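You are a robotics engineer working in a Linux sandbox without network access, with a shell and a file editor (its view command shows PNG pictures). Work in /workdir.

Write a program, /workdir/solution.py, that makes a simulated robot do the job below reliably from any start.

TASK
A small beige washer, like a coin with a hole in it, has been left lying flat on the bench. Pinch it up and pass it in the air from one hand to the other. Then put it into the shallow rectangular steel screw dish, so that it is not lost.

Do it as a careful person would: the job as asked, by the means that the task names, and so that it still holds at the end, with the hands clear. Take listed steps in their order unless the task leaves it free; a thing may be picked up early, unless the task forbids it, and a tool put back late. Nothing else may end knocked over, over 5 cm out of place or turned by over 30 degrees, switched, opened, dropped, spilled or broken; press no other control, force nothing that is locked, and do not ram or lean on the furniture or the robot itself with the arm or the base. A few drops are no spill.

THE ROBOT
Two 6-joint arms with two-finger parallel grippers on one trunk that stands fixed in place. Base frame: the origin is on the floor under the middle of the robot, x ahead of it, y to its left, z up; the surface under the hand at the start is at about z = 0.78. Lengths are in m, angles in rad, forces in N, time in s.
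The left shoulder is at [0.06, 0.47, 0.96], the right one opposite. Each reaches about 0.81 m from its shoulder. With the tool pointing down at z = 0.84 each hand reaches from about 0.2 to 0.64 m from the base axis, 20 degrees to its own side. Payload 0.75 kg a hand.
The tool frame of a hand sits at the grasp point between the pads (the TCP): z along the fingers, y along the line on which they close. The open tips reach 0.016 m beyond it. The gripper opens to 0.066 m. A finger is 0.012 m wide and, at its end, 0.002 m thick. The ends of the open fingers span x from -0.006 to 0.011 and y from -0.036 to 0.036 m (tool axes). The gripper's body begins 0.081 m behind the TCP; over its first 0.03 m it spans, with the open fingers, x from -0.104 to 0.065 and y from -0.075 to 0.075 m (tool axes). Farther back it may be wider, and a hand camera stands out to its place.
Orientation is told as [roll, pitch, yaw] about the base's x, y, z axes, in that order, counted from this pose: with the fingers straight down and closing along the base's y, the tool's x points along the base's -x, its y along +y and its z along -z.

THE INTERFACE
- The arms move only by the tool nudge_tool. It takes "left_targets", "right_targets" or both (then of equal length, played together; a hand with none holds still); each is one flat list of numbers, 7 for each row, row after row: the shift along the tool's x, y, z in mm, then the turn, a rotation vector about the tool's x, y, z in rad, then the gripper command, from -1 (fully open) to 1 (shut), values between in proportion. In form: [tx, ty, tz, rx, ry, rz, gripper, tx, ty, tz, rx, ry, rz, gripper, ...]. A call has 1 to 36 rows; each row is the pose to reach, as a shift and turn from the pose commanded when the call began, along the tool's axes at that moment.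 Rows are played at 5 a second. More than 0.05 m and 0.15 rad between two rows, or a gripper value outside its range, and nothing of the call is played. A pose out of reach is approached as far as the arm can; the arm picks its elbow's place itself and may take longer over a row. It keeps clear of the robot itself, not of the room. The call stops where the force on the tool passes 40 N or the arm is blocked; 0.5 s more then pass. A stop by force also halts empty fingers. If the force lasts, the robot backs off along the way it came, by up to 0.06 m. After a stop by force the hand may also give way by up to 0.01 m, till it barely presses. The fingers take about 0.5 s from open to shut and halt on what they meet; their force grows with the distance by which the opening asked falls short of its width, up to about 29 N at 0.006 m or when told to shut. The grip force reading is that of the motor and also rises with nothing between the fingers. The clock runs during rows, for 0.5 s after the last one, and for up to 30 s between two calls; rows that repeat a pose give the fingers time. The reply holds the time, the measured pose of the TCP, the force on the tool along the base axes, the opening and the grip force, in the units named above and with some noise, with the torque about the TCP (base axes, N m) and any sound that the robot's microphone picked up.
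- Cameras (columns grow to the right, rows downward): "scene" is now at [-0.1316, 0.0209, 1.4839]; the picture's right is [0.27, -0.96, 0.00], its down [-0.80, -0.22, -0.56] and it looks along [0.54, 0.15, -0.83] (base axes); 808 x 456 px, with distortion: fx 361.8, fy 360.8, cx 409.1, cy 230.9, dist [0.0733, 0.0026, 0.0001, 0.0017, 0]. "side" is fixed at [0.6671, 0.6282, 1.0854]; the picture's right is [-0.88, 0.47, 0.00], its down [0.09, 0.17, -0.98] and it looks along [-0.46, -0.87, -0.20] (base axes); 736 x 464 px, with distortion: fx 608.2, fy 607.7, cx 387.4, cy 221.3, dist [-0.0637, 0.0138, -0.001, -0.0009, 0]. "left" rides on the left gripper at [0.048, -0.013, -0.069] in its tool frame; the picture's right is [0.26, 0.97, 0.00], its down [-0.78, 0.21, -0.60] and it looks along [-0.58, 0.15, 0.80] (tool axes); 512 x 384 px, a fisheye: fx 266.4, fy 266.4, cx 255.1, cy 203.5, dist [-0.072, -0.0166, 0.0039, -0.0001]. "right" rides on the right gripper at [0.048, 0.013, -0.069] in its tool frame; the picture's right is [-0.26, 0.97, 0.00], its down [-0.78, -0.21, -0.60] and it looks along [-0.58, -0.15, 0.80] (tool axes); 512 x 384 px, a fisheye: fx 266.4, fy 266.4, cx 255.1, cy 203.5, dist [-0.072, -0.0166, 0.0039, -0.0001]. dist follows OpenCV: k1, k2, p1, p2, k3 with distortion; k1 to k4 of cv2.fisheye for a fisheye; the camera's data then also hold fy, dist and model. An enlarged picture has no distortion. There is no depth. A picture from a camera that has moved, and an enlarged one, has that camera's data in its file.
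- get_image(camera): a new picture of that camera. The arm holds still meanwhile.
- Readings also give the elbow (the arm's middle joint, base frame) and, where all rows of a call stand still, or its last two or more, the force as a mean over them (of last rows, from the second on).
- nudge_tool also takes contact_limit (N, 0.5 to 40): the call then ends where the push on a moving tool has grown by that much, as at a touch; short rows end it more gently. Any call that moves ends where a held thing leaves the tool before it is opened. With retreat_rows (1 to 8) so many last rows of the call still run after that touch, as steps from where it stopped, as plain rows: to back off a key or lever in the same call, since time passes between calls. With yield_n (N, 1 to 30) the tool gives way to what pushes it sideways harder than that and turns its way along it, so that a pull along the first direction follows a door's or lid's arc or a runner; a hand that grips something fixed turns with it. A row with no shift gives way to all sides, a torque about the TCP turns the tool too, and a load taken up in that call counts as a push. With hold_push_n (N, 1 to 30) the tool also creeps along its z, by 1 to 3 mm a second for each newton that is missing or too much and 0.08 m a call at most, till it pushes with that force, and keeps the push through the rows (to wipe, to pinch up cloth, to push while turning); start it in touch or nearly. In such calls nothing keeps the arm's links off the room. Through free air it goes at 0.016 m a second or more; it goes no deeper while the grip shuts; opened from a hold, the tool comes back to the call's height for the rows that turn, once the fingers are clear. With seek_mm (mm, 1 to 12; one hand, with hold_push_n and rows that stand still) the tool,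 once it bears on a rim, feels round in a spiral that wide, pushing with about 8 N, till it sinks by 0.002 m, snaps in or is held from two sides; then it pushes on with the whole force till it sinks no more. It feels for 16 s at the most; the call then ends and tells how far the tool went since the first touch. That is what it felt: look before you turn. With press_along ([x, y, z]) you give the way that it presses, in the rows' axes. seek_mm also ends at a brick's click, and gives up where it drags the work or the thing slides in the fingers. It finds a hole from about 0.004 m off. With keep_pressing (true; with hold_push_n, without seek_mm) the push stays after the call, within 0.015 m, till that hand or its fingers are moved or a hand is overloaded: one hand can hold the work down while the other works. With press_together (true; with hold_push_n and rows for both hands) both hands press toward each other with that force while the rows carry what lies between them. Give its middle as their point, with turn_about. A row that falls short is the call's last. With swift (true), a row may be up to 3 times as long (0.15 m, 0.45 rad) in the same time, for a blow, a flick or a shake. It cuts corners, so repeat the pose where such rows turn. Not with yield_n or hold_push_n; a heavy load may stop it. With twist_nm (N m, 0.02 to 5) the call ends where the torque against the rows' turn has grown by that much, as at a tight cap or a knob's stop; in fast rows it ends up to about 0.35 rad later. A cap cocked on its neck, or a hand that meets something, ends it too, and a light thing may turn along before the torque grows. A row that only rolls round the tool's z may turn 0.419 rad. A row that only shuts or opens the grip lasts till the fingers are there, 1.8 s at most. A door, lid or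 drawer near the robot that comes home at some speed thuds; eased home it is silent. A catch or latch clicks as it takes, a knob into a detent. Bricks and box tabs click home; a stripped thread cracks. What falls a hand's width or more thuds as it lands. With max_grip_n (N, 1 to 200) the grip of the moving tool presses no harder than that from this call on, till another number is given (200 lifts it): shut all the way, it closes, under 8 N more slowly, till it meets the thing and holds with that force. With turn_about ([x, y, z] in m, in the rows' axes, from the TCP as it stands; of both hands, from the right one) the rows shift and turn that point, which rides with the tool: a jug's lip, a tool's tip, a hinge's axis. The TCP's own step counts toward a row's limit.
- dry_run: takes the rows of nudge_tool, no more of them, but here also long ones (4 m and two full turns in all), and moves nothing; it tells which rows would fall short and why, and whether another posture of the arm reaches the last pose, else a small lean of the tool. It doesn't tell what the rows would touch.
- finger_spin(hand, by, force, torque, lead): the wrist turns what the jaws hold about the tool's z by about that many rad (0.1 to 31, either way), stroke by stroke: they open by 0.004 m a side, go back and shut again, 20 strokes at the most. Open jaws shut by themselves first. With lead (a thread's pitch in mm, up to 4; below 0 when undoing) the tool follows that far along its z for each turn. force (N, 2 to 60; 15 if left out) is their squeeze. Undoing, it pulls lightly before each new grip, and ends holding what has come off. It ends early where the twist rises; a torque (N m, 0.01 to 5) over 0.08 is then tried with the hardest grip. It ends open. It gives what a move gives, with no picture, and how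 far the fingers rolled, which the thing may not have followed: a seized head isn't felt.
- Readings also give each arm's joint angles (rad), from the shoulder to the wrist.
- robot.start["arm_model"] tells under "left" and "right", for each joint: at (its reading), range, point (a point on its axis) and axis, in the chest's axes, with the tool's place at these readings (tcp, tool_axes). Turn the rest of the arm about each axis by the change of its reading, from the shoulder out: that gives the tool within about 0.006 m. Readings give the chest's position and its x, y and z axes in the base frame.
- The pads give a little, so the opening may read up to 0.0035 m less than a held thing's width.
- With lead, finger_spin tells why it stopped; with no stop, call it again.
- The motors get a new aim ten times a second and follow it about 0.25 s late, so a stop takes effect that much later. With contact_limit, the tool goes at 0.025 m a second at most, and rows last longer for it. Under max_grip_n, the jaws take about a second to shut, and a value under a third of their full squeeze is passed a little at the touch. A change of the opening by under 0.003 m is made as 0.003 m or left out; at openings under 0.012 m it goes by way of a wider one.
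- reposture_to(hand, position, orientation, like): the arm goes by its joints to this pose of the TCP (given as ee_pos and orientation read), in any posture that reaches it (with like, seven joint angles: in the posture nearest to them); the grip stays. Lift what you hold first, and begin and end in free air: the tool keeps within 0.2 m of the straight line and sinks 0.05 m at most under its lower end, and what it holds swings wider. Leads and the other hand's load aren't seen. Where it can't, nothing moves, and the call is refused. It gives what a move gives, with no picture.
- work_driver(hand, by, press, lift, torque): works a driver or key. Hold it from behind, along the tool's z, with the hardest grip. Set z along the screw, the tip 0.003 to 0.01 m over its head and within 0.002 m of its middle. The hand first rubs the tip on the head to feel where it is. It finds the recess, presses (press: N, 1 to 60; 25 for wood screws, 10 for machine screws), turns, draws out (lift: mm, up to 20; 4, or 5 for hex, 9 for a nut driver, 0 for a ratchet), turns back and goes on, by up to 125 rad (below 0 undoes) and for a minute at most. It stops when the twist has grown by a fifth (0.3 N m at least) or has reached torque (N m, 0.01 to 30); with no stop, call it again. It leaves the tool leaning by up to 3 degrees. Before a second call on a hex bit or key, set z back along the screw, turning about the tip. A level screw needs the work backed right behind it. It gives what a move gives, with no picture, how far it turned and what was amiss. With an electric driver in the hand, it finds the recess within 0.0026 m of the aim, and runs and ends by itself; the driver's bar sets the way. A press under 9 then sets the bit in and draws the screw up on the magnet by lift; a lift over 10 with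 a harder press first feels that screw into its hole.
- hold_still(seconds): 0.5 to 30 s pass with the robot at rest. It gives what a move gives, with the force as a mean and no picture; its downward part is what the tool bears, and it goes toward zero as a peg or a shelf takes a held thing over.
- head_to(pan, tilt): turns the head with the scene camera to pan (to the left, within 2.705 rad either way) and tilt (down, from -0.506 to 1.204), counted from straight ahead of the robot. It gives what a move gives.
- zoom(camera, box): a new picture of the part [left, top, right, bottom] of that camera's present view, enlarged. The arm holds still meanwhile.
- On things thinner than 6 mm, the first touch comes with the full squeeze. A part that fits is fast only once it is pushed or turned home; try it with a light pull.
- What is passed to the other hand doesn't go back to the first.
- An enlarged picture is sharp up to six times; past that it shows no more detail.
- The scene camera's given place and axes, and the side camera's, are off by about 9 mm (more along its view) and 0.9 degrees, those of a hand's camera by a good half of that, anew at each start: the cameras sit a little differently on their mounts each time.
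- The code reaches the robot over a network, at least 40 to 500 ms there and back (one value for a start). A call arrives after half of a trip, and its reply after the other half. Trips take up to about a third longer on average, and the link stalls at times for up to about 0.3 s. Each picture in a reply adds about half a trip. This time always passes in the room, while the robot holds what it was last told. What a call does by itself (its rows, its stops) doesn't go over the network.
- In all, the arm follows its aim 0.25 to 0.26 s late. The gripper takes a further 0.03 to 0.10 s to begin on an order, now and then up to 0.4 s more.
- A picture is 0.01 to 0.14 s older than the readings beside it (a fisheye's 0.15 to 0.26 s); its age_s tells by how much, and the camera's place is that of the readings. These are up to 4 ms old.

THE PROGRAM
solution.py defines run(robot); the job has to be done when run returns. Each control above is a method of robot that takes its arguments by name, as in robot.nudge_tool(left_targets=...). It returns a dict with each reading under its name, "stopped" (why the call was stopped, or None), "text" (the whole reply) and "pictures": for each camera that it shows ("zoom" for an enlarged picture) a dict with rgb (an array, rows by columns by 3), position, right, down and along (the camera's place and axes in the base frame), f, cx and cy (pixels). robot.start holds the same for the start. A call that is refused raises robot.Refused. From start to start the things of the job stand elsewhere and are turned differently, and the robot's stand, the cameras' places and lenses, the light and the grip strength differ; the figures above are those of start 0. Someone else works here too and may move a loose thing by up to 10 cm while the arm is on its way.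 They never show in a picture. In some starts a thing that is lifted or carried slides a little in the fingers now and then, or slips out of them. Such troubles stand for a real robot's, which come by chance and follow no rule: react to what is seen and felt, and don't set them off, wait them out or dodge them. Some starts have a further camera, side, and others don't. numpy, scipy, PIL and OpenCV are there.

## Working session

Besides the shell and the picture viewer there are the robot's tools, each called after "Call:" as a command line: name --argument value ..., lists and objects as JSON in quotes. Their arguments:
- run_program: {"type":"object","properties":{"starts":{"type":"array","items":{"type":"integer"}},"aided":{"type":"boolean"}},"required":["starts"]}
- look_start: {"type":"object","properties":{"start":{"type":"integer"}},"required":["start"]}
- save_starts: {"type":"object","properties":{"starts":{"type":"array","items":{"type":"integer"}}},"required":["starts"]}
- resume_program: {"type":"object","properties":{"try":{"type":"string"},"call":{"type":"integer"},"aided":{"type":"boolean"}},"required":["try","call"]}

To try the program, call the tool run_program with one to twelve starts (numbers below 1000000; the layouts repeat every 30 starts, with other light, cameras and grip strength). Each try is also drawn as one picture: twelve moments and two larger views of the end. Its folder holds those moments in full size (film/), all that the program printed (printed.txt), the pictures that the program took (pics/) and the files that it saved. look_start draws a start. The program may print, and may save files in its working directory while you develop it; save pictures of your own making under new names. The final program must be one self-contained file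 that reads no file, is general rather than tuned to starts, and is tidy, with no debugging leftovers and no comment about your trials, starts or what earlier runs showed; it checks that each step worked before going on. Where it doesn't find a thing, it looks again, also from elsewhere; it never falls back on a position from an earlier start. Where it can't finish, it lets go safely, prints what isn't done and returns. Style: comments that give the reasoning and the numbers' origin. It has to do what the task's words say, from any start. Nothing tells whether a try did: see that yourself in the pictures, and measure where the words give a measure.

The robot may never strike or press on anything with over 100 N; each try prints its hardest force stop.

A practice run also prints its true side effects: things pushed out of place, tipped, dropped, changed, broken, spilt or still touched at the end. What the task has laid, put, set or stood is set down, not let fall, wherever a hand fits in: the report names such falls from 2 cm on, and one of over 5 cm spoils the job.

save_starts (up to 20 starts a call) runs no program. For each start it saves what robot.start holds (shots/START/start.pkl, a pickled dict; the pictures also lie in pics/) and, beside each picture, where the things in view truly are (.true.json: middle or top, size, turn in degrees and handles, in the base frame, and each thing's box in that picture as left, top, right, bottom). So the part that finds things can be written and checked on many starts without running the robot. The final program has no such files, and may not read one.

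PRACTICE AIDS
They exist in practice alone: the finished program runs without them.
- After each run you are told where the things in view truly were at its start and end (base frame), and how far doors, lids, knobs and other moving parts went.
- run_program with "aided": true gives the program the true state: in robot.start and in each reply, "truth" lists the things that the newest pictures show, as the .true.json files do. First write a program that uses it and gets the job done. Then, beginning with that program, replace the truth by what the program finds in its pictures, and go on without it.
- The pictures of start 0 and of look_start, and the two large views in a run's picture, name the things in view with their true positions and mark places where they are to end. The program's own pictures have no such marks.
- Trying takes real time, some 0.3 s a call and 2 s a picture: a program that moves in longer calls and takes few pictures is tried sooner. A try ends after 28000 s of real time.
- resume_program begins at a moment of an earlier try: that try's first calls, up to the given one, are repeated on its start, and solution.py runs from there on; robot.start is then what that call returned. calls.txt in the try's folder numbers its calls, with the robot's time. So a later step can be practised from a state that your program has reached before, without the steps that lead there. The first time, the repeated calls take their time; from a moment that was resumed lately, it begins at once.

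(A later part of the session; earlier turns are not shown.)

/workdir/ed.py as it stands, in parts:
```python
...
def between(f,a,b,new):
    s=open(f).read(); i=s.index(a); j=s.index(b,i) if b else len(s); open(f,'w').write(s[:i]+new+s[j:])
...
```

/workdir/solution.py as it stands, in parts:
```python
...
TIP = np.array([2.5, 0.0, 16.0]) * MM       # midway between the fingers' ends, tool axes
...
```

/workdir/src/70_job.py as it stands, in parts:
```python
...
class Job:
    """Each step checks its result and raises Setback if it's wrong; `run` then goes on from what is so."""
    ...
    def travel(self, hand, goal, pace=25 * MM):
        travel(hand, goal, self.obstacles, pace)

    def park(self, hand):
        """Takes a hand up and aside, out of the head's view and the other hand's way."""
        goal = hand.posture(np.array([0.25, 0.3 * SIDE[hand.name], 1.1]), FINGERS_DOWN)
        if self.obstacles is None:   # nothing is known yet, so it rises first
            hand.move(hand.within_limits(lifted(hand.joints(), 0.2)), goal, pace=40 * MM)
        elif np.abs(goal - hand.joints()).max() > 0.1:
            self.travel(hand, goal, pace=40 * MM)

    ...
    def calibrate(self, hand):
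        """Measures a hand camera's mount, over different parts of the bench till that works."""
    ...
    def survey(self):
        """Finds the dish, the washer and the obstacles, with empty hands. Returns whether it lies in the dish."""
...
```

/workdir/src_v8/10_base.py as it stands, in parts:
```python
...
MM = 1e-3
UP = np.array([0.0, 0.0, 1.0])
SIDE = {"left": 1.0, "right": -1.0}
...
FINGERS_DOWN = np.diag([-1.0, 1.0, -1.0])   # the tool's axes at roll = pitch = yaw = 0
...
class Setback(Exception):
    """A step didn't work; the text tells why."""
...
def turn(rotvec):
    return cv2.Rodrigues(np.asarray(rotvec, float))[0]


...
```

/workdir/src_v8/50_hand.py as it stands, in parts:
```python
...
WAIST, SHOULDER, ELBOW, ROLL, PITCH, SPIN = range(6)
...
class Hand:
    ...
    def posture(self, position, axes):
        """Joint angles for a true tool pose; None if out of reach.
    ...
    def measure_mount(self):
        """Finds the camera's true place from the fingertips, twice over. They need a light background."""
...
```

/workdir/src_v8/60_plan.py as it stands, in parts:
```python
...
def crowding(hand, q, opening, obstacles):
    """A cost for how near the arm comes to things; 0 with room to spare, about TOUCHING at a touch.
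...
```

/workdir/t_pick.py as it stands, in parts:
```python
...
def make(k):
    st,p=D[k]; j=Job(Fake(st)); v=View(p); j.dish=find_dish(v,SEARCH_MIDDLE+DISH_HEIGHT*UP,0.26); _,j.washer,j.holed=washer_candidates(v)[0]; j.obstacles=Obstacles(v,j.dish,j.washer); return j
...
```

View /workdir/v/cal.png

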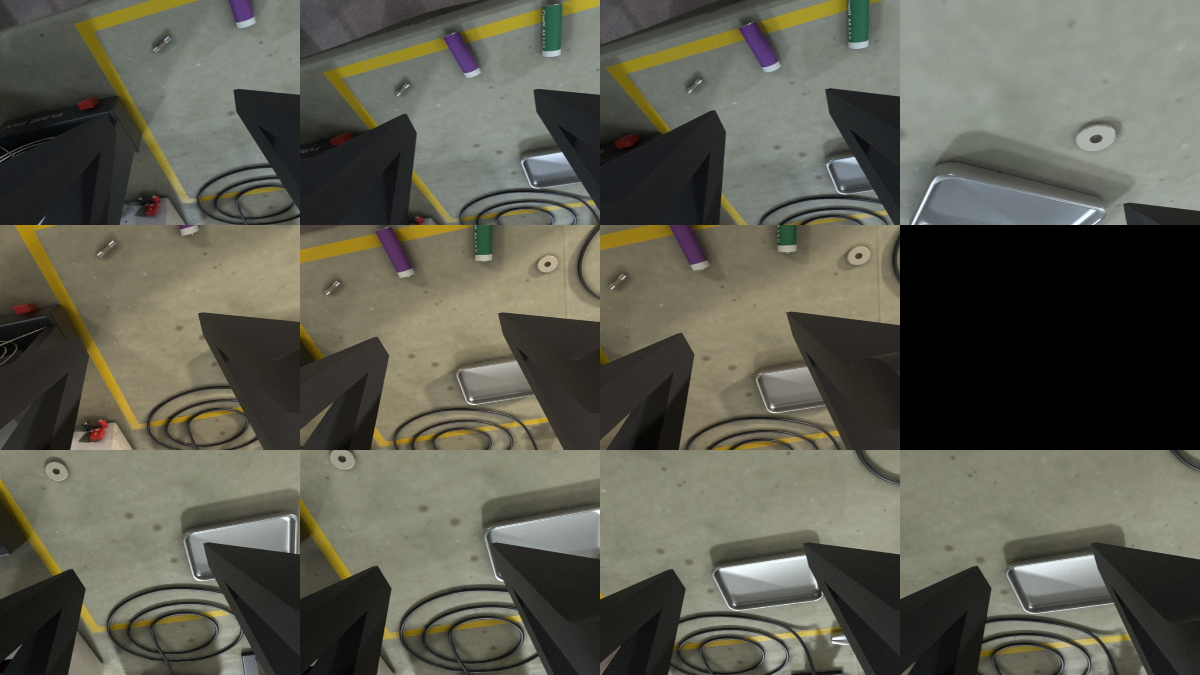

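```bash
cd /workdir && python3 - <<'EOF'
from ed import *
between(J,'''    def calibrate(self, hand):''','''        if hand.mount is None:
            raise Setback(f"the {hand.name} camera''','''    def calibrate(self, hand):
        """Measures a hand camera's mount, against different parts of the bench till that works.

        To look toward the middle the hand turns and doesn't reach out, as a nearly straight arm stalls.
        """
        side = SIDE[hand.name]
        for x, y, inward in ((0.35, 0.06, 0.0), (0.28, 0.05, 0.7), (0.35, 0.08, 1.2), (0.39, 0.12, 0.0)):
            if hand.mount is None:
                axes = turn(-side * inward * UP) @ FINGERS_DOWN
                self.travel(hand, hand.posture(np.array([x, side * y, 0.99]), axes), 40 * MM)
                hand.measure_mount()
''')
EOF
sed -n 40,62p src/70_job.py; ./build.sh; cat > t_cal.py <<'EOF'
from t_pick import *
for k in list(D):
    j=make(k); o=[]
    for h in j.hands:
        s=SIDE[h.name]
        for x,y,inw in ((0.35, 0.06, 0.0), (0.28, 0.05, 0.7), (0.35, 0.08, 1.2), (0.39, 0.12, 0.0)):
            p=np.array([x,y*s,0.99]); A=turn(-s*inw*UP)@FINGERS_DOWN; q=h.posture(p,A)
            o.append('  - ' if q is None else '%.2f/%.1f/%.1f'%(q[ELBOW],q[SPIN],crowding(h,q,0.04,j.obstacles)))
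    print(k,' '.join(o[:4]),'|',' '.join(o[4:]))
EOF
python3 t_cal.py
```

```text
            self.travel(hand, goal, pace=40 * MM)

    def clearing(self):
        """The freest spot of the bench just before the dish, and near the middle, where both hands reach."""
        spots = np.array([[self.dish.middle[0] - before, y, BENCH_Z]
                          for before, y in product((0.08, 0.09, 0.1), np.arange(-0.08, 0.09, 0.02))])
        low, tall = self.obstacles.gaps(spots)
        room = np.min([low, self.dish.outside(spots), 0.3 * tall], 0)   # no hand gets close to a tall thing
        return spots[np.argmax(room - 0.2 * np.abs(spots[:, 1]))]

    def calibrate(self, hand):
        """Measures a hand camera's mount, against different parts of the bench till that works.

        To look toward the middle the hand turns and doesn't reach out, as a nearly straight arm stalls.
        """
        side = SIDE[hand.name]
        for x, y, inward in ((0.35, 0.06, 0.0), (0.28, 0.05, 0.7), (0.35, 0.08, 1.2), (0.39, 0.12, 0.0)):
            if hand.mount is None:
                axes = turn(-side * inward * UP) @ FINGERS_DOWN
                self.travel(hand, hand.posture(np.array([x, side * y, 0.99]), axes), 40 * MM)
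                hand.measure_mount()
        if hand.mount is None:
            raise Setback(f"the {hand.name} camera doesn't make out its fingertips")
1614 solution.py
0 1.04/1.0/0.0 1.23/0.4/0.0 1.16/-0.3/0.0 1.19/0.8/0.0 | 1.04/1.0/0.0 1.23/0.4/0.0 1.15/-0.3/0.0 1.19/0.8/0.0
1 1.04/1.0/0.0 1.23/0.4/0.0 1.15/-0.3/0.0 1.19/0.8/0.0 | 1.04/1.0/0.0 1.23/0.4/0.0 1.16/-0.3/0.0 1.19/0.8/0.0
2 1.04/1.0/0.0 1.23/0.4/0.0 1.15/-0.3/0.0 1.19/0.8/0.0 | 1.04/1.0/0.0 1.23/0.4/0.0 1.15/-0.3/0.0 1.19/0.8/0.0
3 1.04/1.0/0.0 1.23/0.4/0.0 1.16/-0.3/0.0 1.19/0.8/0.0 | 1.04/1.0/0.0 1.23/0.4/0.0 1.15/-0.3/0.0 1.19/0.8/0.0
4 1.04/1.0/0.0 1.23/0.4/0.0 1.15/-0.3/0.0 1.19/0.8/0.0 | 1.04/1.0/0.0 1.23/0.4/0.0 1.15/-0.3/0.0 1.18/0.8/0.0
5 1.05/1.0/0.0 1.23/0.4/0.0 1.16/-0.3/0.0 1.19/0.8/0.0 | 1.04/1.0/0.0 1.23/0.4/0.0 1.15/-0.3/0.0 1.19/0.8/0.0
6 1.04/1.0/0.0 1.23/0.4/0.0 1.15/-0.3/0.0 1.18/0.8/0.0 | 1.04/1.0/0.0 1.23/0.4/0.0 1.15/-0.3/0.0 1.19/0.8/0.0
7 1.04/1.0/0.0 1.23/0.4/0.0 1.15/-0.3/0.0 1.19/0.8/0.0 | 1.04/1.0/0.0 1.23/0.4/0.0 1.15/-0.3/0.0 1.19/0.8/0.0
8 1.04/1.0/0.0 1.23/0.4/0.0 1.15/-0.3/0.0 1.19/0.8/0.0 | 1.04/1.0/0.0 1.23/0.4/0.0 1.15/-0.3/0.1 1.19/0.8/4.0
9 1.04/1.0/0.0 1.23/0.4/0.0 1.15/-0.3/0.0 1.19/0.8/0.0 | 1.04/1.0/0.0 1.23/0.4/0.0 1.15/-0.3/0.0 1.19/0.8/0.0
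10 1.04/1.0/0.0 1.23/0.4/0.0 1.15/-0.3/0.0 1.19/0.8/0.0 | 1.04/1.0/0.0 1.23/0.4/0.0 1.15/-0.3/0.0 1.19/0.8/0.0
11 1.04/1.0/0.0 1.23/0.4/0.0 1.15/-0.3/0.0 1.19/0.8/0.0 | 1.04/1.0/0.0 1.23/0.4/0.0 1.15/-0.3/0.0 1.19/0.8/0.0
12 1.04/1.0/0.0 1.23/0.4/0.0 1.15/-0.3/0.0 1.18/0.8/0.0 | 1.04/1.0/0.0 1.23/0.4/0.0 1.15/-0.3/0.0 1.18/0.8/0.0
13 1.04/1.0/0.0 1.23/0.4/0.0 1.15/-0.3/0.0 1.19/0.8/0.0 | 1.04/1.0/0.0 1.23/0.4/0.0 1.15/-0.3/0.0 1.19/0.8/0.3
14 1.05/1.0/0.0 1.23/0.4/0.0 1.16/-0.3/0.0 1.19/0.8/0.0 | 1.04/1.0/0.0 1.23/0.4/0.0 1.15/-0.3/0.0 1.19/0.8/2.0
15 1.04/1.0/0.0 1.23/0.4/0.0 1.15/-0.3/0.0 1.19/0.8/0.0 | 1.04/1.0/0.0 1.23/0.4/0.0 1.16/-0.3/0.0 1.19/0.8/0.0
16 1.04/1.0/0.0 1.23/0.4/0.0 1.16/-0.3/0.0 1.19/0.8/0.0 | 1.04/1.0/0.0 1.23/0.4/0.0 1.15/-0.3/0.0 1.19/0.8/3.9
17 1.04/1.0/0.0 1.23/0.4/0.0 1.15/-0.3/0.0 1.19/0.8/0.0 | 1.04/1.0/0.0 1.23/0.4/0.0 1.15/-0.3/0.0 1.18/0.8/0.0
18 1.04/1.0/0.0 1.23/0.4/0.0 1.15/-0.3/0.0 1.19/0.8/0.0 | 1.04/1.0/0.0 1.23/0.4/0.0 1.16/-0.3/0.0 1.19/0.8/0.0
19 1.04/1.0/0.0 1.23/0.4/0.0 1.15/-0.3/0.0 1.19/0.8/0.0 | 1.04/1.0/0.0 1.23/0.4/0.0 1.15/-0.3/0.0 1.19/0.8/0.0
20 1.04/1.0/0.0 1.23/0.4/0.0 1.15/-0.3/0.0 1.19/0.8/0.0 | 1.04/1.0/0.0 1.23/0.4/0.0 1.16/-0.3/0.0 1.19/0.8/0.0
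21 1.04/1.0/0.0 1.23/0.4/0.0 1.15/-0.3/0.0 1.19/0.8/0.0 | 1.04/1.0/0.0 1.23/0.4/0.0 1.15/-0.3/0.0 1.18/0.8/0.0
22 1.04/1.0/0.0 1.23/0.4/0.0 1.15/-0.3/0.0 1.19/0.8/0.0 | 1.04/1.0/0.0 1.23/0.4/0.0 1.15/-0.3/0.0 1.19/0.8/0.0
23 1.04/1.0/0.0 1.23/0.4/0.0 1.15/-0.3/0.0 1.19/0.8/0.0 | 1.04/1.0/0.0 1.23/0.4/0.0 1.15/-0.3/0.0 1.19/0.8/0.0
24 1.04/1.0/0.0 1.23/0.4/0.0 1.15/-0.3/0.0 1.19/0.8/0.0 | 1.04/1.0/0.0 1.23/0.4/0.0 1.16/-0.3/0.0 1.19/0.8/0.0
25 1.04/1.0/0.0 1.23/0.4/0.0 1.15/-0.3/0.0 1.19/0.8/0.0 | 1.04/1.0/0.0 1.23/0.4/0.0 1.15/-0.3/0.0 1.19/0.8/0.0
26 1.04/1.0/0.0 1.23/0.4/0.0 1.15/-0.3/0.0 1.19/0.8/0.0 | 1.04/1.0/0.0 1.23/0.4/0.0 1.15/-0.3/0.0 1.19/0.8/0.0
27 1.04/1.0/0.0 1.23/0.4/0.0 1.15/-0.3/0.0 1.19/0.8/0.0 | 1.04/1.0/0.0 1.23/0.4/0.0 1.15/-0.3/0.0 1.19/0.8/0.0
28 1.04/1.0/0.0 1.23/0.4/0.0 1.16/-0.3/0.0 1.19/0.8/0.0 | 1.04/1.0/0.0 1.23/0.4/0.0 1.15/-0.3/0.0 1.18/0.8/0.0
```

```bash
cd /workdir && sed -i 's/(0.35, 0.08, 1.2), (0.39, 0.12, 0.0))/(0.35, 0.08, 1.2), (0.28, 0.05, 0.0))/' src/70_job.py && ./build.sh && cat > scen6.py <<'EOF'

def _run(robot):
    j = Job(robot); j.survey()
    for hand in j.hands:
        side = SIDE[hand.name]; res = []
        for x, y, inward in ((0.35, 0.06, 0.0), (0.28, 0.05, 0.7), (0.35, 0.08, 1.2), (0.28, 0.05, 0.0)):
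            hand.mount = None
            j.travel(hand, hand.posture(np.array([x, side * y, 0.99]), turn(-side * inward * UP) @ FINGERS_DOWN), 40 * MM)
            hand.measure_mount()
            res.append(None if hand.mount is None else np.round((TIP - hand.mount[0]) @ hand.mount[1] * 1e3, 1).tolist())
        print(hand.name, res)
        j.park(hand)
EOF
cat scen6.py >> solution.py
```

```text
1614 solution.py
```

Call:
run_program --starts '[130,106,27,8]'

```text
start 130: the program ran to its end; ended at 75 s after 45 calls; force stops 0; side effects: none; picture: runs/041_start130/film.png
truly, at the start (base frame, m): washer middle [0.464, 0.06, 0.781], turned 10.0 degrees; screw dish top [0.54, 0.05, 0.783], turned -90.0 degrees; fan rotor middle [0.447, -0.21, 0.885], turned to -0.0 degrees (shut 0.0, open 360.0); fume fan middle [0.45, -0.21, 0.867], turned -90.0 degrees; fume fan switch middle [0.409, -0.165, 0.802], turned to -12.0 degrees (shut -12.0, open 12.0); scorched fuse middle [0.371, -0.08, 0.783], turned -60.0 degrees; battery middle [0.35, -0.012, 0.787], turned 5.0 degrees; fume fan plug middle [0.49, -0.353, 0.88], turned 180.0 degrees; black test lead middle [0.399, 0.239, 0.789]; battery middle [0.35, 0.062, 0.787], turned -10.0 degrees; fume fan cord middle [0.479, -0.32, 0.802]; red test lead middle [0.367, 0.369, 0.793]; black meter plug middle [0.388, 0.408, 0.812], turned -84.0 degrees; red meter plug middle [0.401, 0.409, 0.812], turned -84.0 degrees; bench power supply switch middle [0.614, -0.174, 0.814], turned to -12.0 degrees (shut -12.0, open 12.0); voltage dial middle [0.606, -0.228, 0.813], turned to 0.0 degrees (shut 0.0, open 270.0)
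truly, at the end (base frame, m): washer middle [0.464, 0.06, 0.781], turned 10.0 degrees; screw dish top [0.54, 0.05, 0.783], turned -90.0 degrees; fan rotor middle [0.447, -0.21, 0.885], turned to -0.0 degrees (shut 0.0, open 360.0); fume fan plug middle [0.49, -0.353, 0.88], turned 180.0 degrees; black meter plug middle [0.388, 0.408, 0.812], turned -84.0 degrees; red test lead middle [0.367, 0.369, 0.793]; fume fan middle [0.45, -0.21, 0.867], turned -90.0 degrees; red meter plug middle [0.401, 0.409, 0.812], turned -84.0 degrees; black test lead middle [0.399, 0.239, 0.789]; fume fan switch middle [0.409, -0.165, 0.802], turned to -12.0 degrees (shut -12.0, open 12.0); multimeter dial middle [0.431, 0.438, 0.81], turned to 0.0 degrees (shut 0.0, open 324.0); fume fan cord middle [0.479, -0.32, 0.802]; multimeter middle [0.436, 0.439, 0.794], turned -84.0 degrees; red test probe middle [0.441, 0.485, 0.81], turned -91.0 degrees; scorched fuse middle [0.371, -0.08, 0.783], turned -60.0 degrees; battery middle [0.35, 0.062, 0.787], turned -10.0 degrees
truly, parts that move: fan rotor turns from 0 (shut) to 360 (open) degrees: -0 at the start, -0 to -0 on the way, -0 at the end; fume fan switch turns from -12 (shut) to 12 (open) degrees: -12 at the start, -12 to -12 on the way, -12 at the end; bench power supply switch turns from -12 (shut) to 12 (open) degrees: -12 at the start, -12 to -12 on the way, -12 at the end; voltage dial turns from 0 (shut) to 270 (open) degrees: 0 at the start, 0 to 0 on the way, 0 at the end; multimeter dial turns from 0 (shut) to 324 (open) degrees: 0 at the start, 0 to 0 on the way, 0 at the end
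left [[1.0, -9.6, 102.6], [1.1, -9.6, 102.6], [1.1, -9.6, 102.6], [1.0, -9.6, 102.7]]
right [None, [5.1, -15.9, 96.1], [5.1, -15.9, 96.2], [5.1, -15.9, 96.2]]

start 106: the program ran to its end; ended at 95 s after 47 calls; force stops 0; side effects: none; picture: runs/041_start106/film.png
truly, at the start (base frame, m): washer middle [0.341, 0.112, 0.781], turned 100.0 degrees; screw dish top [0.49, 0.05, 0.783], turned -90.0 degrees; fan rotor middle [0.397, -0.21, 0.885], turned to -0.0 degrees (shut 0.0, open 360.0); fume fan middle [0.4, -0.21, 0.867], turned -90.0 degrees; fume fan switch middle [0.359, -0.165, 0.802], turned to -12.0 degrees (shut -12.0, open 12.0); scorched fuse middle [0.321, -0.08, 0.783], turned -60.0 degrees; battery middle [0.3, -0.012, 0.787], turned 5.0 degrees; black test lead middle [0.349, 0.239, 0.789]; battery middle [0.3, 0.062, 0.787], turned -10.0 degrees; black meter plug middle [0.338, 0.408, 0.812], turned -84.0 degrees; red test lead middle [0.317, 0.369, 0.793]; red meter plug middle [0.351, 0.409, 0.812], turned -84.0 degrees; fork terminal middle [0.46, 0.342, 0.785], turned -90.0 degrees; fume fan plug middle [0.44, -0.353, 0.88], turned -180.0 degrees; black test probe middle [0.511, 0.31, 0.785], turned -148.0 degrees; screw dish middle [0.49, 0.05, 0.787], turned -90.0 degrees
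truly, at the end (base frame, m): washer middle [0.341, 0.112, 0.781], turned 100.0 degrees; screw dish top [0.49, 0.05, 0.783], turned -90.0 degrees; fan rotor middle [0.397, -0.21, 0.885], turned to -0.0 degrees (shut 0.0, open 360.0); fume fan plug middle [0.44, -0.353, 0.88], turned -180.0 degrees; black meter plug middle [0.338, 0.408, 0.812], turned -84.0 degrees; fume fan middle [0.4, -0.21, 0.867], turned -90.0 degrees; red meter plug middle [0.351, 0.409, 0.812], turned -84.0 degrees; red test lead middle [0.317, 0.369, 0.793]; black test lead middle [0.349, 0.239, 0.789]; multimeter dial middle [0.381, 0.438, 0.81], turned to 0.0 degrees (shut 0.0, open 324.0); fume fan switch middle [0.359, -0.165, 0.802], turned to -12.0 degrees (shut -12.0, open 12.0); fume fan cord middle [0.429, -0.32, 0.802]; multimeter middle [0.386, 0.439, 0.794], turned -84.0 degrees; red test probe middle [0.391, 0.485, 0.81], turned -91.0 degrees; fork terminal middle [0.46, 0.342, 0.785], turned -90.0 degrees; scorched fuse middle [0.321, -0.08, 0.783], turned -60.0 degrees
truly, parts that move: fan rotor turns from 0 (shut) to 360 (open) degrees: -0 at the start, -0 to -0 on the way, -0 at the end; fume fan switch turns from -12 (shut) to 12 (open) degrees: -12 at the start, -12 to -12 on the way, -12 at the end; bench power supply switch turns from -12 (shut) to 12 (open) degrees: -12 at the start, -12 to -12 on the way, -12 at the end; voltage dial turns from 0 (shut) to 270 (open) degrees: 0 at the start, 0 to 0 on the way, 0 at the end; multimeter dial turns from 0 (shut) to 324 (open) degrees: 0 at the start, 0 to 0 on the way, 0 at the end
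left [[-1.3, -18.3, 89.2], [-1.3, -18.3, 89.2], [-1.3, -18.3, 89.2], [-1.3, -18.3, 89.2]]
right [[-5.0, -17.3, 99.4], [-5.0, -17.3, 99.3], [-5.0, -17.3, 99.4], [-5.0, -17.3, 99.3]]

start 27: the program ran to its end; ended at 77 s after 47 calls; force stops 0; side effects: none; picture: runs/041_start27/film.png
truly, at the start (base frame, m): washer middle [0.32, -0.132, 0.781], turned -12.0 degrees; screw dish top [0.44, 0.0, 0.783], turned -90.0 degrees; fan rotor middle [0.347, -0.26, 0.885], turned to -0.0 degrees (shut 0.0, open 360.0); battery middle [0.25, 0.012, 0.787], turned -10.0 degrees; fume fan middle [0.35, -0.26, 0.867], turned -90.0 degrees; screw dish middle [0.44, 0.0, 0.787], turned -90.0 degrees; black test lead middle [0.299, 0.189, 0.789]; battery middle [0.25, -0.062, 0.787], turned 5.0 degrees; fume fan plug middle [0.39, -0.403, 0.88], turned 180.0 degrees; fume fan switch middle [0.309, -0.215, 0.802], turned to -12.0 degrees (shut -12.0, open 12.0); scorched fuse middle [0.271, -0.13, 0.783], turned -60.0 degrees; pliers middle [0.557, 0.135, 0.788], turned -98.0 degrees; black test probe middle [0.461, 0.26, 0.785], turned -148.0 degrees; bench power supply switch middle [0.514, -0.224, 0.814], turned to -12.0 degrees (shut -12.0, open 12.0); voltage dial middle [0.506, -0.278, 0.813], turned to 0.0 degrees (shut 0.0, open 270.0); fume fan cord middle [0.379, -0.37, 0.802]
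truly, at the end (base frame, m): washer middle [0.32, -0.132, 0.781], turned -12.0 degrees; screw dish top [0.44, 0.0, 0.783], turned -90.0 degrees; fan rotor middle [0.347, -0.26, 0.885], turned to -0.0 degrees (shut 0.0, open 360.0); fume fan plug middle [0.39, -0.403, 0.88], turned 180.0 degrees; fume fan middle [0.35, -0.26, 0.867], turned -90.0 degrees; black meter plug middle [0.288, 0.358, 0.812], turned -84.0 degrees; red meter plug middle [0.301, 0.359, 0.812], turned -84.0 degrees; red test lead middle [0.267, 0.319, 0.793]; multimeter dial middle [0.331, 0.388, 0.81], turned to 0.0 degrees (shut 0.0, open 324.0); fume fan switch middle [0.309, -0.215, 0.802], turned to -12.0 degrees (shut -12.0, open 12.0); red test probe middle [0.341, 0.435, 0.81], turned -91.0 degrees; multimeter middle [0.336, 0.389, 0.794], turned -84.0 degrees; fume fan cord middle [0.379, -0.37, 0.802]; black test lead middle [0.299, 0.189, 0.789]; fork terminal middle [0.41, 0.292, 0.785], turned -90.0 degrees; scorched fuse middle [0.271, -0.13, 0.783], turned -60.0 degrees
truly, parts that move: fan rotor turns from 0 (shut) to 360 (open) degrees: -0 at the start, -0 to -0 on the way, -0 at the end; fume fan switch turns from -12 (shut) to 12 (open) degrees: -12 at the start, -12 to -12 on the way, -12 at the end; bench power supply switch turns from -12 (shut) to 12 (open) degrees: -12 at the start, -12 to -12 on the way, -12 at the end; voltage dial turns from 0 (shut) to 270 (open) degrees: 0 at the start, 0 to 0 on the way, 0 at the end; multimeter dial turns from 0 (shut) to 324 (open) degrees: 0 at the start, 0 to 0 on the way, 0 at the end
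left [[-0.4, -15.6, 86.7], [-0.4, -15.6, 86.7], [-0.4, -15.6, 86.7], [-0.4, -15.6, 86.7]]
right [[-4.6, -13.2, 91.8], [-4.5, -13.2, 91.5], [-4.5, -13.2, 91.5], [-4.5, -13.2, 91.5]]

start 8: the program ran to its end; ended at 94 s after 47 calls; force stops 0; side effects: none; picture: runs/041_start8/film.png
truly, at the start (base frame, m): washer middle [0.398, 0.063, 0.781], turned -97.0 degrees; screw dish top [0.49, 0.05, 0.783], turned -90.0 degrees; fan rotor middle [0.397, -0.21, 0.885], turned to -0.0 degrees (shut 0.0, open 360.0); fume fan middle [0.4, -0.21, 0.867], turned -90.0 degrees; fume fan switch middle [0.359, -0.165, 0.802], turned to -12.0 degrees (shut -12.0, open 12.0); black test lead middle [0.349, 0.239, 0.789]; scorched fuse middle [0.321, -0.08, 0.783], turned -60.0 degrees; battery middle [0.3, 0.062, 0.787], turned -10.0 degrees; battery middle [0.3, -0.012, 0.787], turned 5.0 degrees; screw dish middle [0.49, 0.05, 0.787], turned -90.0 degrees; red test lead middle [0.317, 0.369, 0.793]; fume fan plug middle [0.44, -0.353, 0.88], turned -180.0 degrees; bench power supply switch middle [0.564, -0.174, 0.814], turned to -12.0 degrees (shut -12.0, open 12.0); black meter plug middle [0.338, 0.408, 0.812], turned -84.0 degrees; red meter plug middle [0.351, 0.409, 0.812], turned -84.0 degrees; black test probe middle [0.511, 0.31, 0.785], turned -148.0 degrees
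truly, at the end (base frame, m): washer middle [0.398, 0.063, 0.781], turned -97.0 degrees; screw dish top [0.49, 0.05, 0.783], turned -90.0 degrees; fan rotor middle [0.397, -0.21, 0.885], turned to -0.0 degrees (shut 0.0, open 360.0); fume fan plug middle [0.44, -0.353, 0.88], turned -180.0 degrees; fume fan middle [0.4, -0.21, 0.867], turned -90.0 degrees; black meter plug middle [0.338, 0.408, 0.812], turned -84.0 degrees; red meter plug middle [0.351, 0.409, 0.812], turned -84.0 degrees; red test lead middle [0.317, 0.369, 0.793]; black test lead middle [0.349, 0.239, 0.789]; fume fan switch middle [0.359, -0.165, 0.802], turned to -12.0 degrees (shut -12.0, open 12.0); multimeter dial middle [0.381, 0.438, 0.81], turned to 0.0 degrees (shut 0.0, open 324.0); fume fan cord middle [0.429, -0.32, 0.802]; multimeter middle [0.386, 0.439, 0.794], turned -84.0 degrees; red test probe middle [0.391, 0.485, 0.81], turned -91.0 degrees; fork terminal middle [0.46, 0.342, 0.785], turned -90.0 degrees; scorched fuse middle [0.321, -0.08, 0.783], turned -60.0 degrees
truly, parts that move: fan rotor turns from 0 (shut) to 360 (open) degrees: -0 at the start, -0 to -0 on the way, -0 at the end; fume fan switch turns from -12 (shut) to 12 (open) degrees: -12 at the start, -12 to -12 on the way, -12 at the end; bench power supply switch turns from -12 (shut) to 12 (open) degrees: -12 at the start, -12 to -12 on the way, -12 at the end; voltage dial turns from 0 (shut) to 270 (open) degrees: 0 at the start, 0 to 0 on the way, 0 at the end; multimeter dial turns from 0 (shut) to 324 (open) degrees: 0 at the start, 0 to 0 on the way, 0 at the end
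left [[0.2, -14.2, 99.6], [0.2, -14.2, 99.6], [0.2, -14.2, 99.6], [0.2, -14.2, 99.5]]
right [[2.3, -14.8, 85.8], [2.3, -14.8, 85.8], [2.3, -14.8, 85.8], [2.3, -14.8, 85.8]]
```

```bash
cd /workdir && ./build.sh final && awk 'length>120' solution.py; python3 unused.py; grep -n -i "dbg\|DEBUG\|case(\|truth\|start [0-9]\|trial\|open(" solution.py; rm -rf src_v9; cp -r src src_v9; cp solution.py final_v9.py; md5sum solution.py; cat src/30_washer.py src/40_dish.py | grep -v '#dbg$'
```

```text
1547 solution.py
652c40a6841f8287c37694db2ec64d0f  solution.py

# --------------------------------------------------------------------------
# Seeing the washer
# --------------------------------------------------------------------------

def axes_about(normal):
    return frame(normal, np.eye(3)[np.argmin(np.abs(normal))])


def edge_directions(image, valid, sigma, grain):
    """Edges as complex numbers at twice their angle, of length 1 where they exceed `grain` medians.

    Their strength is left out, as the washer is hardly brighter than the bench and shadows cross it.
    """
    down, right = np.gradient(cv2.GaussianBlur(image, (0, 0), sigma))
    slope = right + 1j * down
    return slope ** 2 / (np.abs(slope) ** 2 + (grain * np.median(np.abs(slope[valid])) + 1e-3) ** 2) * valid


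def ring_kernel(radius):
    """Weights along a circle (radius in cells) that add up to 1, and each one's angle."""
    offsets = np.arange(-int(radius) - 3, int(radius) + 4)
    spokes = offsets + 1j * offsets[:, None]
    ring = np.exp(-(np.abs(spokes) - radius) ** 2)
    return ring / ring.sum(), np.angle(spokes)


def roundness(edges, radius):
    """For each cell, the share of a circle round it that edges run along."""
    ring, angle = ring_kernel(radius)
    return fftconvolve(edges, ring * np.exp(-2j * angle), "same").real


def washer_candidates(view):
    """Places on the bench that look like the washer: score, middle of the underside, hole showing.

    The score is about 1 for the plain face and 1.6 for the holed one.
    """
    plan = Plan(view, SEARCH_MIDDLE + WASHER_THICKNESS * UP, np.eye(3), SEARCH_HALF_SIZE, 0.8 * MM)
    brightness, tint, _ = against_bench(plan)
    bright_edges = edge_directions(brightness, plan.valid, 0.7, 4)
    tint_edges = edge_directions(tint, plan.valid, 1.5, 2)
    rim = 8.6 * MM / plan.pitch   # between the chamfer's two edges
    hole = roundness(bright_edges, HOLE_RADIUS / plan.pitch)
    score = roundness(bright_edges, rim) + roundness(tint_edges, rim) + 0.5 * np.maximum(hole, 0)
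    # Its face has to be beige (a tint of 0.02) all round, which rules out knobs, plugs and loops of lead.
    beige = np.exp(-((tint - 0.02) / 0.06) ** 2 - (brightness / 1.2) ** 2) * plan.valid
    score *= fftconvolve(beige, ring_kernel(0.65 * rim)[0], "same")
    return [(score[row, column], plan.point([column, row]) - WASHER_THICKNESS * UP, hole[row, column] > 0.4)
            for column, row in peaks(score, int(2 * rim), 4)]


def circle_guesses(view, centre, normal, radii, doubt):
    """Places within about `doubt` of the centre where edges run along circles of these radii, best first."""
    plan = Plan(view, centre, axes_about(normal), WASHER_RADIUS + 2 * MM + 1.3 * doubt, 0.3 * MM)
    edges = edge_directions(plan.grey, plan.valid, 0.7, 4)
    most = doubt / np.linalg.norm(centre - view.position)
    scales = np.linspace(1 - most, 1 + most, 2 * int(most / 0.025) + 3)
    scores = np.array([sum(roundness(edges, scale * radius / plan.pitch) for radius in radii) for scale in scales])
    return [view.position + (plan.point([column, row]) - view.position) / scales[scores[:, row, column].argmax()]
            for column, row in peaks(scores.max(0), int(WASHER_RADIUS / plan.pitch), 2)]


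def spoke_edges(view, image, centre, normal, holed):
    """Rays through the edges that 72 spokes from the centre cross: the hole's, and the rim's."""
    radii = np.arange(1.5, 11.0, 0.04) * MM
    spokes = heading(np.arange(72) * np.pi / 36) @ axes_about(normal).T
    profiles = sample(image, view.project(centre + spokes[:, None] * radii[:, None]))
    change = np.linalg.norm(np.gradient(profiles, axis=1), axis=2)
    grain = np.median(change[:, (radii > 4.5 * MM) & (radii < 6.8 * MM)])
    sharp = ndimage.white_tophat(change, size=(1, 17))   # most shadows have soft edges
    edge = (change == ndimage.maximum_filter1d(change, 7, axis=1)) & (sharp > 3.5 * grain)
    edge[:, [0, -1]] = False
    in_hole = change * (radii < 4.5 * MM)
    hole = edge & (in_hole > 0.4 * in_hole.max(1, keepdims=True)) & holed
    # The face is even, so its rim is the first edge on the way out (a chamfer has two);
    # what lies beyond may be anything, such as the wires of the fan's grille.
    rim = edge & (radii > 6.8 * MM)
    rim &= np.cumsum(rim, 1) <= 1 + holed
    rays = []
    for chosen in (hole, rim):
        spoke, index = np.nonzero(chosen)
        radius = np.interp(peak_position(change[spoke], index), np.arange(len(radii)), radii)
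        rays.append(centre + spokes[spoke] * radius[:, None] - view.position)
    return rays


def fit_washer(view, centre, normal, holed, slack):
    """Fits the washer's face to edges within `slack` mm of a guess: how many fit, its centre and its normal.

    The ring's size tells its distance to about 0.5 mm, and its ellipse the normal to a degree.
    """
    circles = HOLED_FACE if holed else PLAIN_FACE
    distance = np.linalg.norm(centre - view.position)
    image = view.smoothed(max(0.7, 0.08 * MM * view.focal[0] / distance))
    across = axes_about(normal)[:, :2]

    def pose(x):
        return centre + x[:3] * MM, unit(normal + across @ x[3:])

    def off_circle(x, rays, radius, depth):
        c, n = pose(x)
        c = c - view.position - depth * n
        reach = np.linalg.norm(rays * (c @ n / (rays @ n))[:, None] - c, axis=1)
        # Reckoned at the guess's distance, or a nearer ring would always fit better.
        return (reach - radius) * distance / np.linalg.norm(c)

    def misfits(x):
        face, behind = (off_circle(x, rim, *circle) for circle in circles)
        shows = (face > 0) & (np.abs(behind) < face)   # the edge behind only shows outside the face
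        return off_circle(x, hole, HOLE_RADIUS, 0.0), np.where(shows, behind, face)

    # Each stage: how far off (mm) edges of the hole and of the rim still count, and how far the
    # normal may stray. The hole's strong edge comes first; it tells the chamfer's two apart.
    if holed:
        stages = [(0.3 * slack, 100, 0.012), (0.05, 100, 0.012)]
    else:
        stages = [(100, slack, 0.02), (100, 0.4, 0.03), (100, 0.15, 0.04)]
    stages += [(0.05, 0.15, 0.06), (0.05, 0.08, 0.06)]
    x = np.zeros(5)
    for hole_slack, rim_slack, lean in stages:
        hole, rim = spoke_edges(view, image, *pose(x), holed)
        # Pads that sink into the rim, and their shadows, leave edges inside the true one.
        rim = rim[misfits(x)[1] > -1.2 * rim_slack * MM - 0.05 * MM]

        def residuals(x):
            on_hole, on_rim = misfits(x)
            return np.r_[on_hole / (hole_slack * MM), on_rim / (rim_slack * MM), x[:3] / 5, x[3:] / lean]

        x = least_squares(residuals, x, loss="cauchy", x_scale="jac").x
    on_hole, on_rim = (np.sum(np.abs(misfit) < 0.12 * MM) for misfit in misfits(x))
    return on_rim * (on_hole >= 30 * holed), *pose(x)


def find_washer(view, centre, normals, doubt, holed):
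    """Centre and normal of the washer's face, if it's within about `doubt` of where it's expected; else None.

    Of the 72 spokes, 36 to 70 fit on the washer, as fingers hide some, and under 25 on other things.
    """
    radii = [HOLED_FACE[0, 0], HOLE_RADIUS] if holed else [PLAIN_FACE[0, 0]]
    most, best = 33, None
    for normal in normals:
        for guess, slack in product(circle_guesses(view, centre, normal, radii, doubt), (1.0, 2.0)):
            count, *fit = fit_washer(view, guess, normal, holed, slack)
            if count > most and np.linalg.norm(fit[0] - centre) < 2 * doubt + 3 * MM:
                most, best = count, fit
        if most >= 48:
            break
    return best


def newcomers(before, now, dish):
    """Places where a head view shows detail that an earlier one doesn't, the strongest first.

    That finds the washer in any attitude. On its rim it gives 9 times the grain and more, all else under 6.
    """
    plans = [Plan(view, SEARCH_MIDDLE + WASHER_RADIUS * UP, np.eye(3), SEARCH_HALF_SIZE, MM) for view in (before, now)]
    # The arms' shadows shift a little too, but are soft.
    old, new = (cv2.GaussianBlur(plan.grey, (0, 0), 1) - cv2.GaussianBlur(plan.grey, (0, 0), 3) for plan in plans)
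    plan = plans[1]
    # Glints on the dark fan come and go, and the dish may have been nudged.
    steady = cv2.medianBlur(np.uint8(plan.grey), 31) > 0.5 * np.median(plan.grey)
    steady &= plan.valid & (np.abs(dish.outside(plan.points) + 4 * MM) > 12 * MM)
    gain = np.minimum(np.abs(new - old), np.abs(new)) ** 2 * (np.abs(new) > np.abs(old)) * steady
    gain = cv2.GaussianBlur(gain, (0, 0), 4)
    return [plan.point(cell) - WASHER_RADIUS * UP for cell in peaks(gain - 6 ** 2 * np.median(gain), 60, 3)]


def standing_kernels(axis, sight, pitch):
    """For a washer on its rim as a plan shows it: weights for the band that is its top, and for its outline."""
    circle = WASHER_RADIUS * heading(np.linspace(-np.pi, np.pi, 49))
    faces = np.array([circle + side * WASHER_THICKNESS / 2 * UP for side in (1, -1)]) @ frame(axis, -sight).T
    # Mirrored, as convolving mirrors them again; in sixteenths of a cell.
    front, back = np.int32(16 * (40 - (faces - faces[..., 2:] * sight / sight[2])[..., :2] / pitch))
    band, whole = (cv2.fillPoly(np.zeros((81, 81)), [corners], 1, shift=4)
                   for corners in (np.r_[front[14:35], back[34:13:-1]], cv2.convexHull(np.r_[front, back])))
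    around = cv2.dilate(band, np.ones((9, 9))) - band
    down, right = np.gradient(cv2.GaussianBlur(whole, (0, 0), 0.8))
    outline = np.hypot(right, down) * np.exp(-2j * np.arctan2(down, right))
    return band / band.sum() - around / around.sum(), outline / np.abs(outline).sum()


def find_standing(view, middle, doubt, bench):
    """Middle and axis of the washer, if it stands on its rim within about `doubt` of there; else None.

    Its faces may be hidden or lit by the bench, so it is told by its tinted top and by its outline.
    """
    for half_size in (WASHER_RADIUS + 6 * MM + doubt, 25 * MM):   # the second time with the true line of sight
        plan, sight = Plan(view, middle, np.eye(3), half_size, 0.5 * MM), middle - view.position
        brightness, tint, blue = ndimage.gaussian_filter(against_bench(plan, bench), (0, 0.8, 0.8))
        # Its tint is 0.015 to 0.03. Leads are darker, and steel is bluer.
        beige = np.interp(tint, [0.005, 0.015, 0.03, 0.04], [0, 1, 1, 0]) * (brightness > -0.4) * (blue < 0.07)
        # The dish's outer wall mirrors the bench and so looks beige too: it lies between the two.
        steel = ndimage.binary_opening((blue > 0.09) & (tint > 0.025) & (brightness > -0.7), iterations=4)
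        bare = ndimage.binary_opening(~steel & (brightness > -0.7), iterations=24)
        beige *= ~(ndimage.binary_dilation(steel, iterations=20) & ndimage.binary_dilation(bare, iterations=10))
        cues, best = (beige * plan.valid, edge_directions(plan.grey, plan.valid, 0.9, 2)), (0.0, middle, UP)
        for axis in heading(np.arange(24) * np.pi / 24):
            top, outline = (np.maximum(fftconvolve(cue, kernel, "same").real, 0)
                            for cue, kernel in zip(cues, standing_kernels(axis, sight, plan.pitch)))
            score = np.sqrt(top * outline)
            if score.max() > best[0]:
                best = score.max(), plan.point(peaks(score, 9, 1)[0]), axis
        middle = best[1]
    return best[1:] if best[0] > 0.33 else None   # it gives over 0.35, the bench 0.25 and the dish's corner 0.3

# --------------------------------------------------------------------------
# Seeing the dish and what else stands on the bench
# --------------------------------------------------------------------------

class Dish:
    """Where the dish stands: the middle of its rim, and the heading of its long side."""

    def __init__(self, middle, angle, match=0.0):
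        self.middle, self.angle, self.match = middle, angle, match
        self.floor = middle + (DISH_FLOOR - DISH_HEIGHT) * UP
        self.axes = frame(UP, heading(angle))

    def toward(self, point):
        """From the floor's middle toward a point, as far as leaves the fingers 27 mm to the rim."""
        room = np.r_[DISH_SIZE / 2 - 27 * MM, 0]
        return self.axes @ np.clip((point - self.floor) @ self.axes, -room, room)

    def outside(self, points):
        """How far points lie outside the rim's outline, seen from above."""
        along = (points - self.middle) @ self.axes
        beyond = np.abs(along[..., :2]) - (DISH_SIZE / 2 - DISH_CORNER)
        return np.linalg.norm(np.maximum(beyond, 0), axis=-1) + np.minimum(beyond.max(-1), 0) - DISH_CORNER

    def holds(self, washer):
        """Whether all of a washer with this middle is within the rim."""
        return self.outside(washer) < -WASHER_RADIUS

    def into_wall(self, points):
        """How deep fingers that stand on the floor reach into the wall, whose rim is 4 mm wide."""
        return np.minimum(self.outside(points) + 4 * MM, self.middle[2] - points[..., 2]).max()


def steel_in(plan):
    """+0.5 where a plan shows bare steel, -0.5 where it shows the bench or something coloured.

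    What is as dark as the fingers, or out of view, counts as neither.
    """
    brightness, tint, blue = against_bench(plan)
    tint, blue = tint / 0.042, blue / 0.14   # each is now 1 on the dish, as measured, and 0 on the bench
    steel = np.clip(tint + blue - 0.3, 0, 1) * (tint - blue < 1.2)   # red lacks green too
    return (steel - 0.5) * np.clip(2 * brightness + 2.4, 0, 1) * plan.valid


def match_dish(view, middles, radius, angles):
    """The Dish that matches best at one of these headings, level with one of the middles and near it.

    Its match is the share of its outline that has steel inside and none outside: 0.6 to 0.9 in
    full view and less with the fingers in it. Two of its sides, or a grey box's corner, give 0.45.
    """
    pitch, corner = 1.5 * MM, 69 * MM
    plans = [Plan(view, middle, np.eye(3), radius + corner, pitch) for middle in middles]
    planes = [(plan, steel_in(plan)) for plan in plans]
    cells = round(corner / pitch)
    offsets = np.arange(-cells, cells + 1) * pitch
    grid = np.stack(np.meshgrid(offsets, offsets, [0.0]), -1)[:, :, 0]
    found = []
    for angle in angles:
        across = (Dish(np.zeros(3), angle).outside(grid) - 0.7 * MM) / (3 * MM)   # blur widens it a little
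        step = -across * np.exp(-across ** 2 / 2)
        inside, outside = np.maximum(step, 0), np.maximum(-step, 0)
        for plan, steel in planes:
            match = fftconvolve(steel, inside / inside.sum() - outside / outside.sum(), "valid")
            row, column = np.unravel_index(match.argmax(), match.shape)
            found.append(Dish(plan.point([column + cells, row + cells]), angle, match[row, column]))
    return max(found, key=lambda dish: dish.match)


def find_dish(view, middle, radius, height_doubt=0.0):
    """The best match at any heading. Its size in the picture tells its height, where that's in doubt."""
    def rises(most, step):
        return np.arange(-most, most + 1e-6, step)[:, None]

    rough = match_dish(view, middle + rises(height_doubt, 12 * MM) * UP, radius, np.radians(np.arange(0, 180, 6)))
    sight = rough.middle - view.position
    return match_dish(view, rough.middle + rises(height_doubt / 3, 2 * MM) * sight / sight[2], 6 * MM,
                      rough.angle + np.radians(np.arange(-4, 5)))


def things_in(plan):
    """Where a plan shows something other than the bare bench."""
    log = np.log(plan.rgb + 10)
    log -= np.median(log[plan.valid], 0)
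    brightness = log.mean(-1)
    tint = log - brightness[..., None]
    # Shadows and stains stay within these bounds, and the yellow tape lies flat.
    thing = (np.abs(brightness) > 0.6) | (np.linalg.norm(tint, axis=-1) > 0.13)
    thing &= ~((tint[..., 2] < -0.12) & (np.abs(tint[..., 0] - tint[..., 1]) < -0.7 * tint[..., 2]))
    # The dark strip before the bench's front edge lies below the top.
    front = int(np.median(ndimage.binary_opening(~thing & plan.valid, iterations=3).argmax(1)))
    thing[:, :front + 4] = False
    return thing & plan.valid


class Obstacles:
    """What stands on the bench, as the head sees it: low things, and tall ones."""

    LOW, TALL = 16 * MM, 180 * MM   # batteries, leads, pliers and the dish; the fume fan

    def __init__(self, view, dish, washer):
        plan = Plan(view, SEARCH_MIDDLE, np.eye(3), SEARCH_HALF_SIZE, 2 * MM)
        self.plan, self.dish = plan, dish
        off_dish = dish.outside(plan.points)
        thing = things_in(plan) & (off_dish > 12 * MM)
        thing &= np.linalg.norm((plan.points - washer)[..., :2], axis=-1) > WASHER_RADIUS + 1.5 * MM
        # One picture tells no height, so whatever is over 5 cm across counts as tall, and so
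        # does the part of the bench that it hides. It may be grey, and go on beyond the picture.
        solid = (thing | (steel_in(plan) > 0.4)) & (off_dish > 12 * MM)
        tall = cv2.morphologyEx(np.uint8(solid | ~plan.valid), cv2.MORPH_CLOSE, np.ones((5, 5)))
        tall = cv2.morphologyEx(tall, cv2.MORPH_OPEN, np.ones((27, 27))).astype(bool) & solid
        tall = ndimage.binary_dilation(tall, iterations=5, mask=thing)
        low = thing & ~tall | (np.abs(off_dish + 2 * MM) < 2 * MM)   # with the dish's rim
        self.distances = [ndimage.distance_transform_edt(~mask) * plan.pitch if mask.any() else np.ones(mask.shape)
                          for mask in (low, tall)]

    def gaps(self, points):
        """Each point's distance from the low things and from the tall ones."""
        cells, height = self.plan.cell(points), points[..., 2] - BENCH_Z
        return [np.hypot(sample(distance, cells), np.maximum(height - top, 0))
                for distance, top in zip(self.distances, (self.LOW, self.TALL))]

    def room(self, spots):
        """How near a low thing comes to a spot on the bench, or to any of several."""
        return self.gaps(np.atleast_2d(spots))[0].min()
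```

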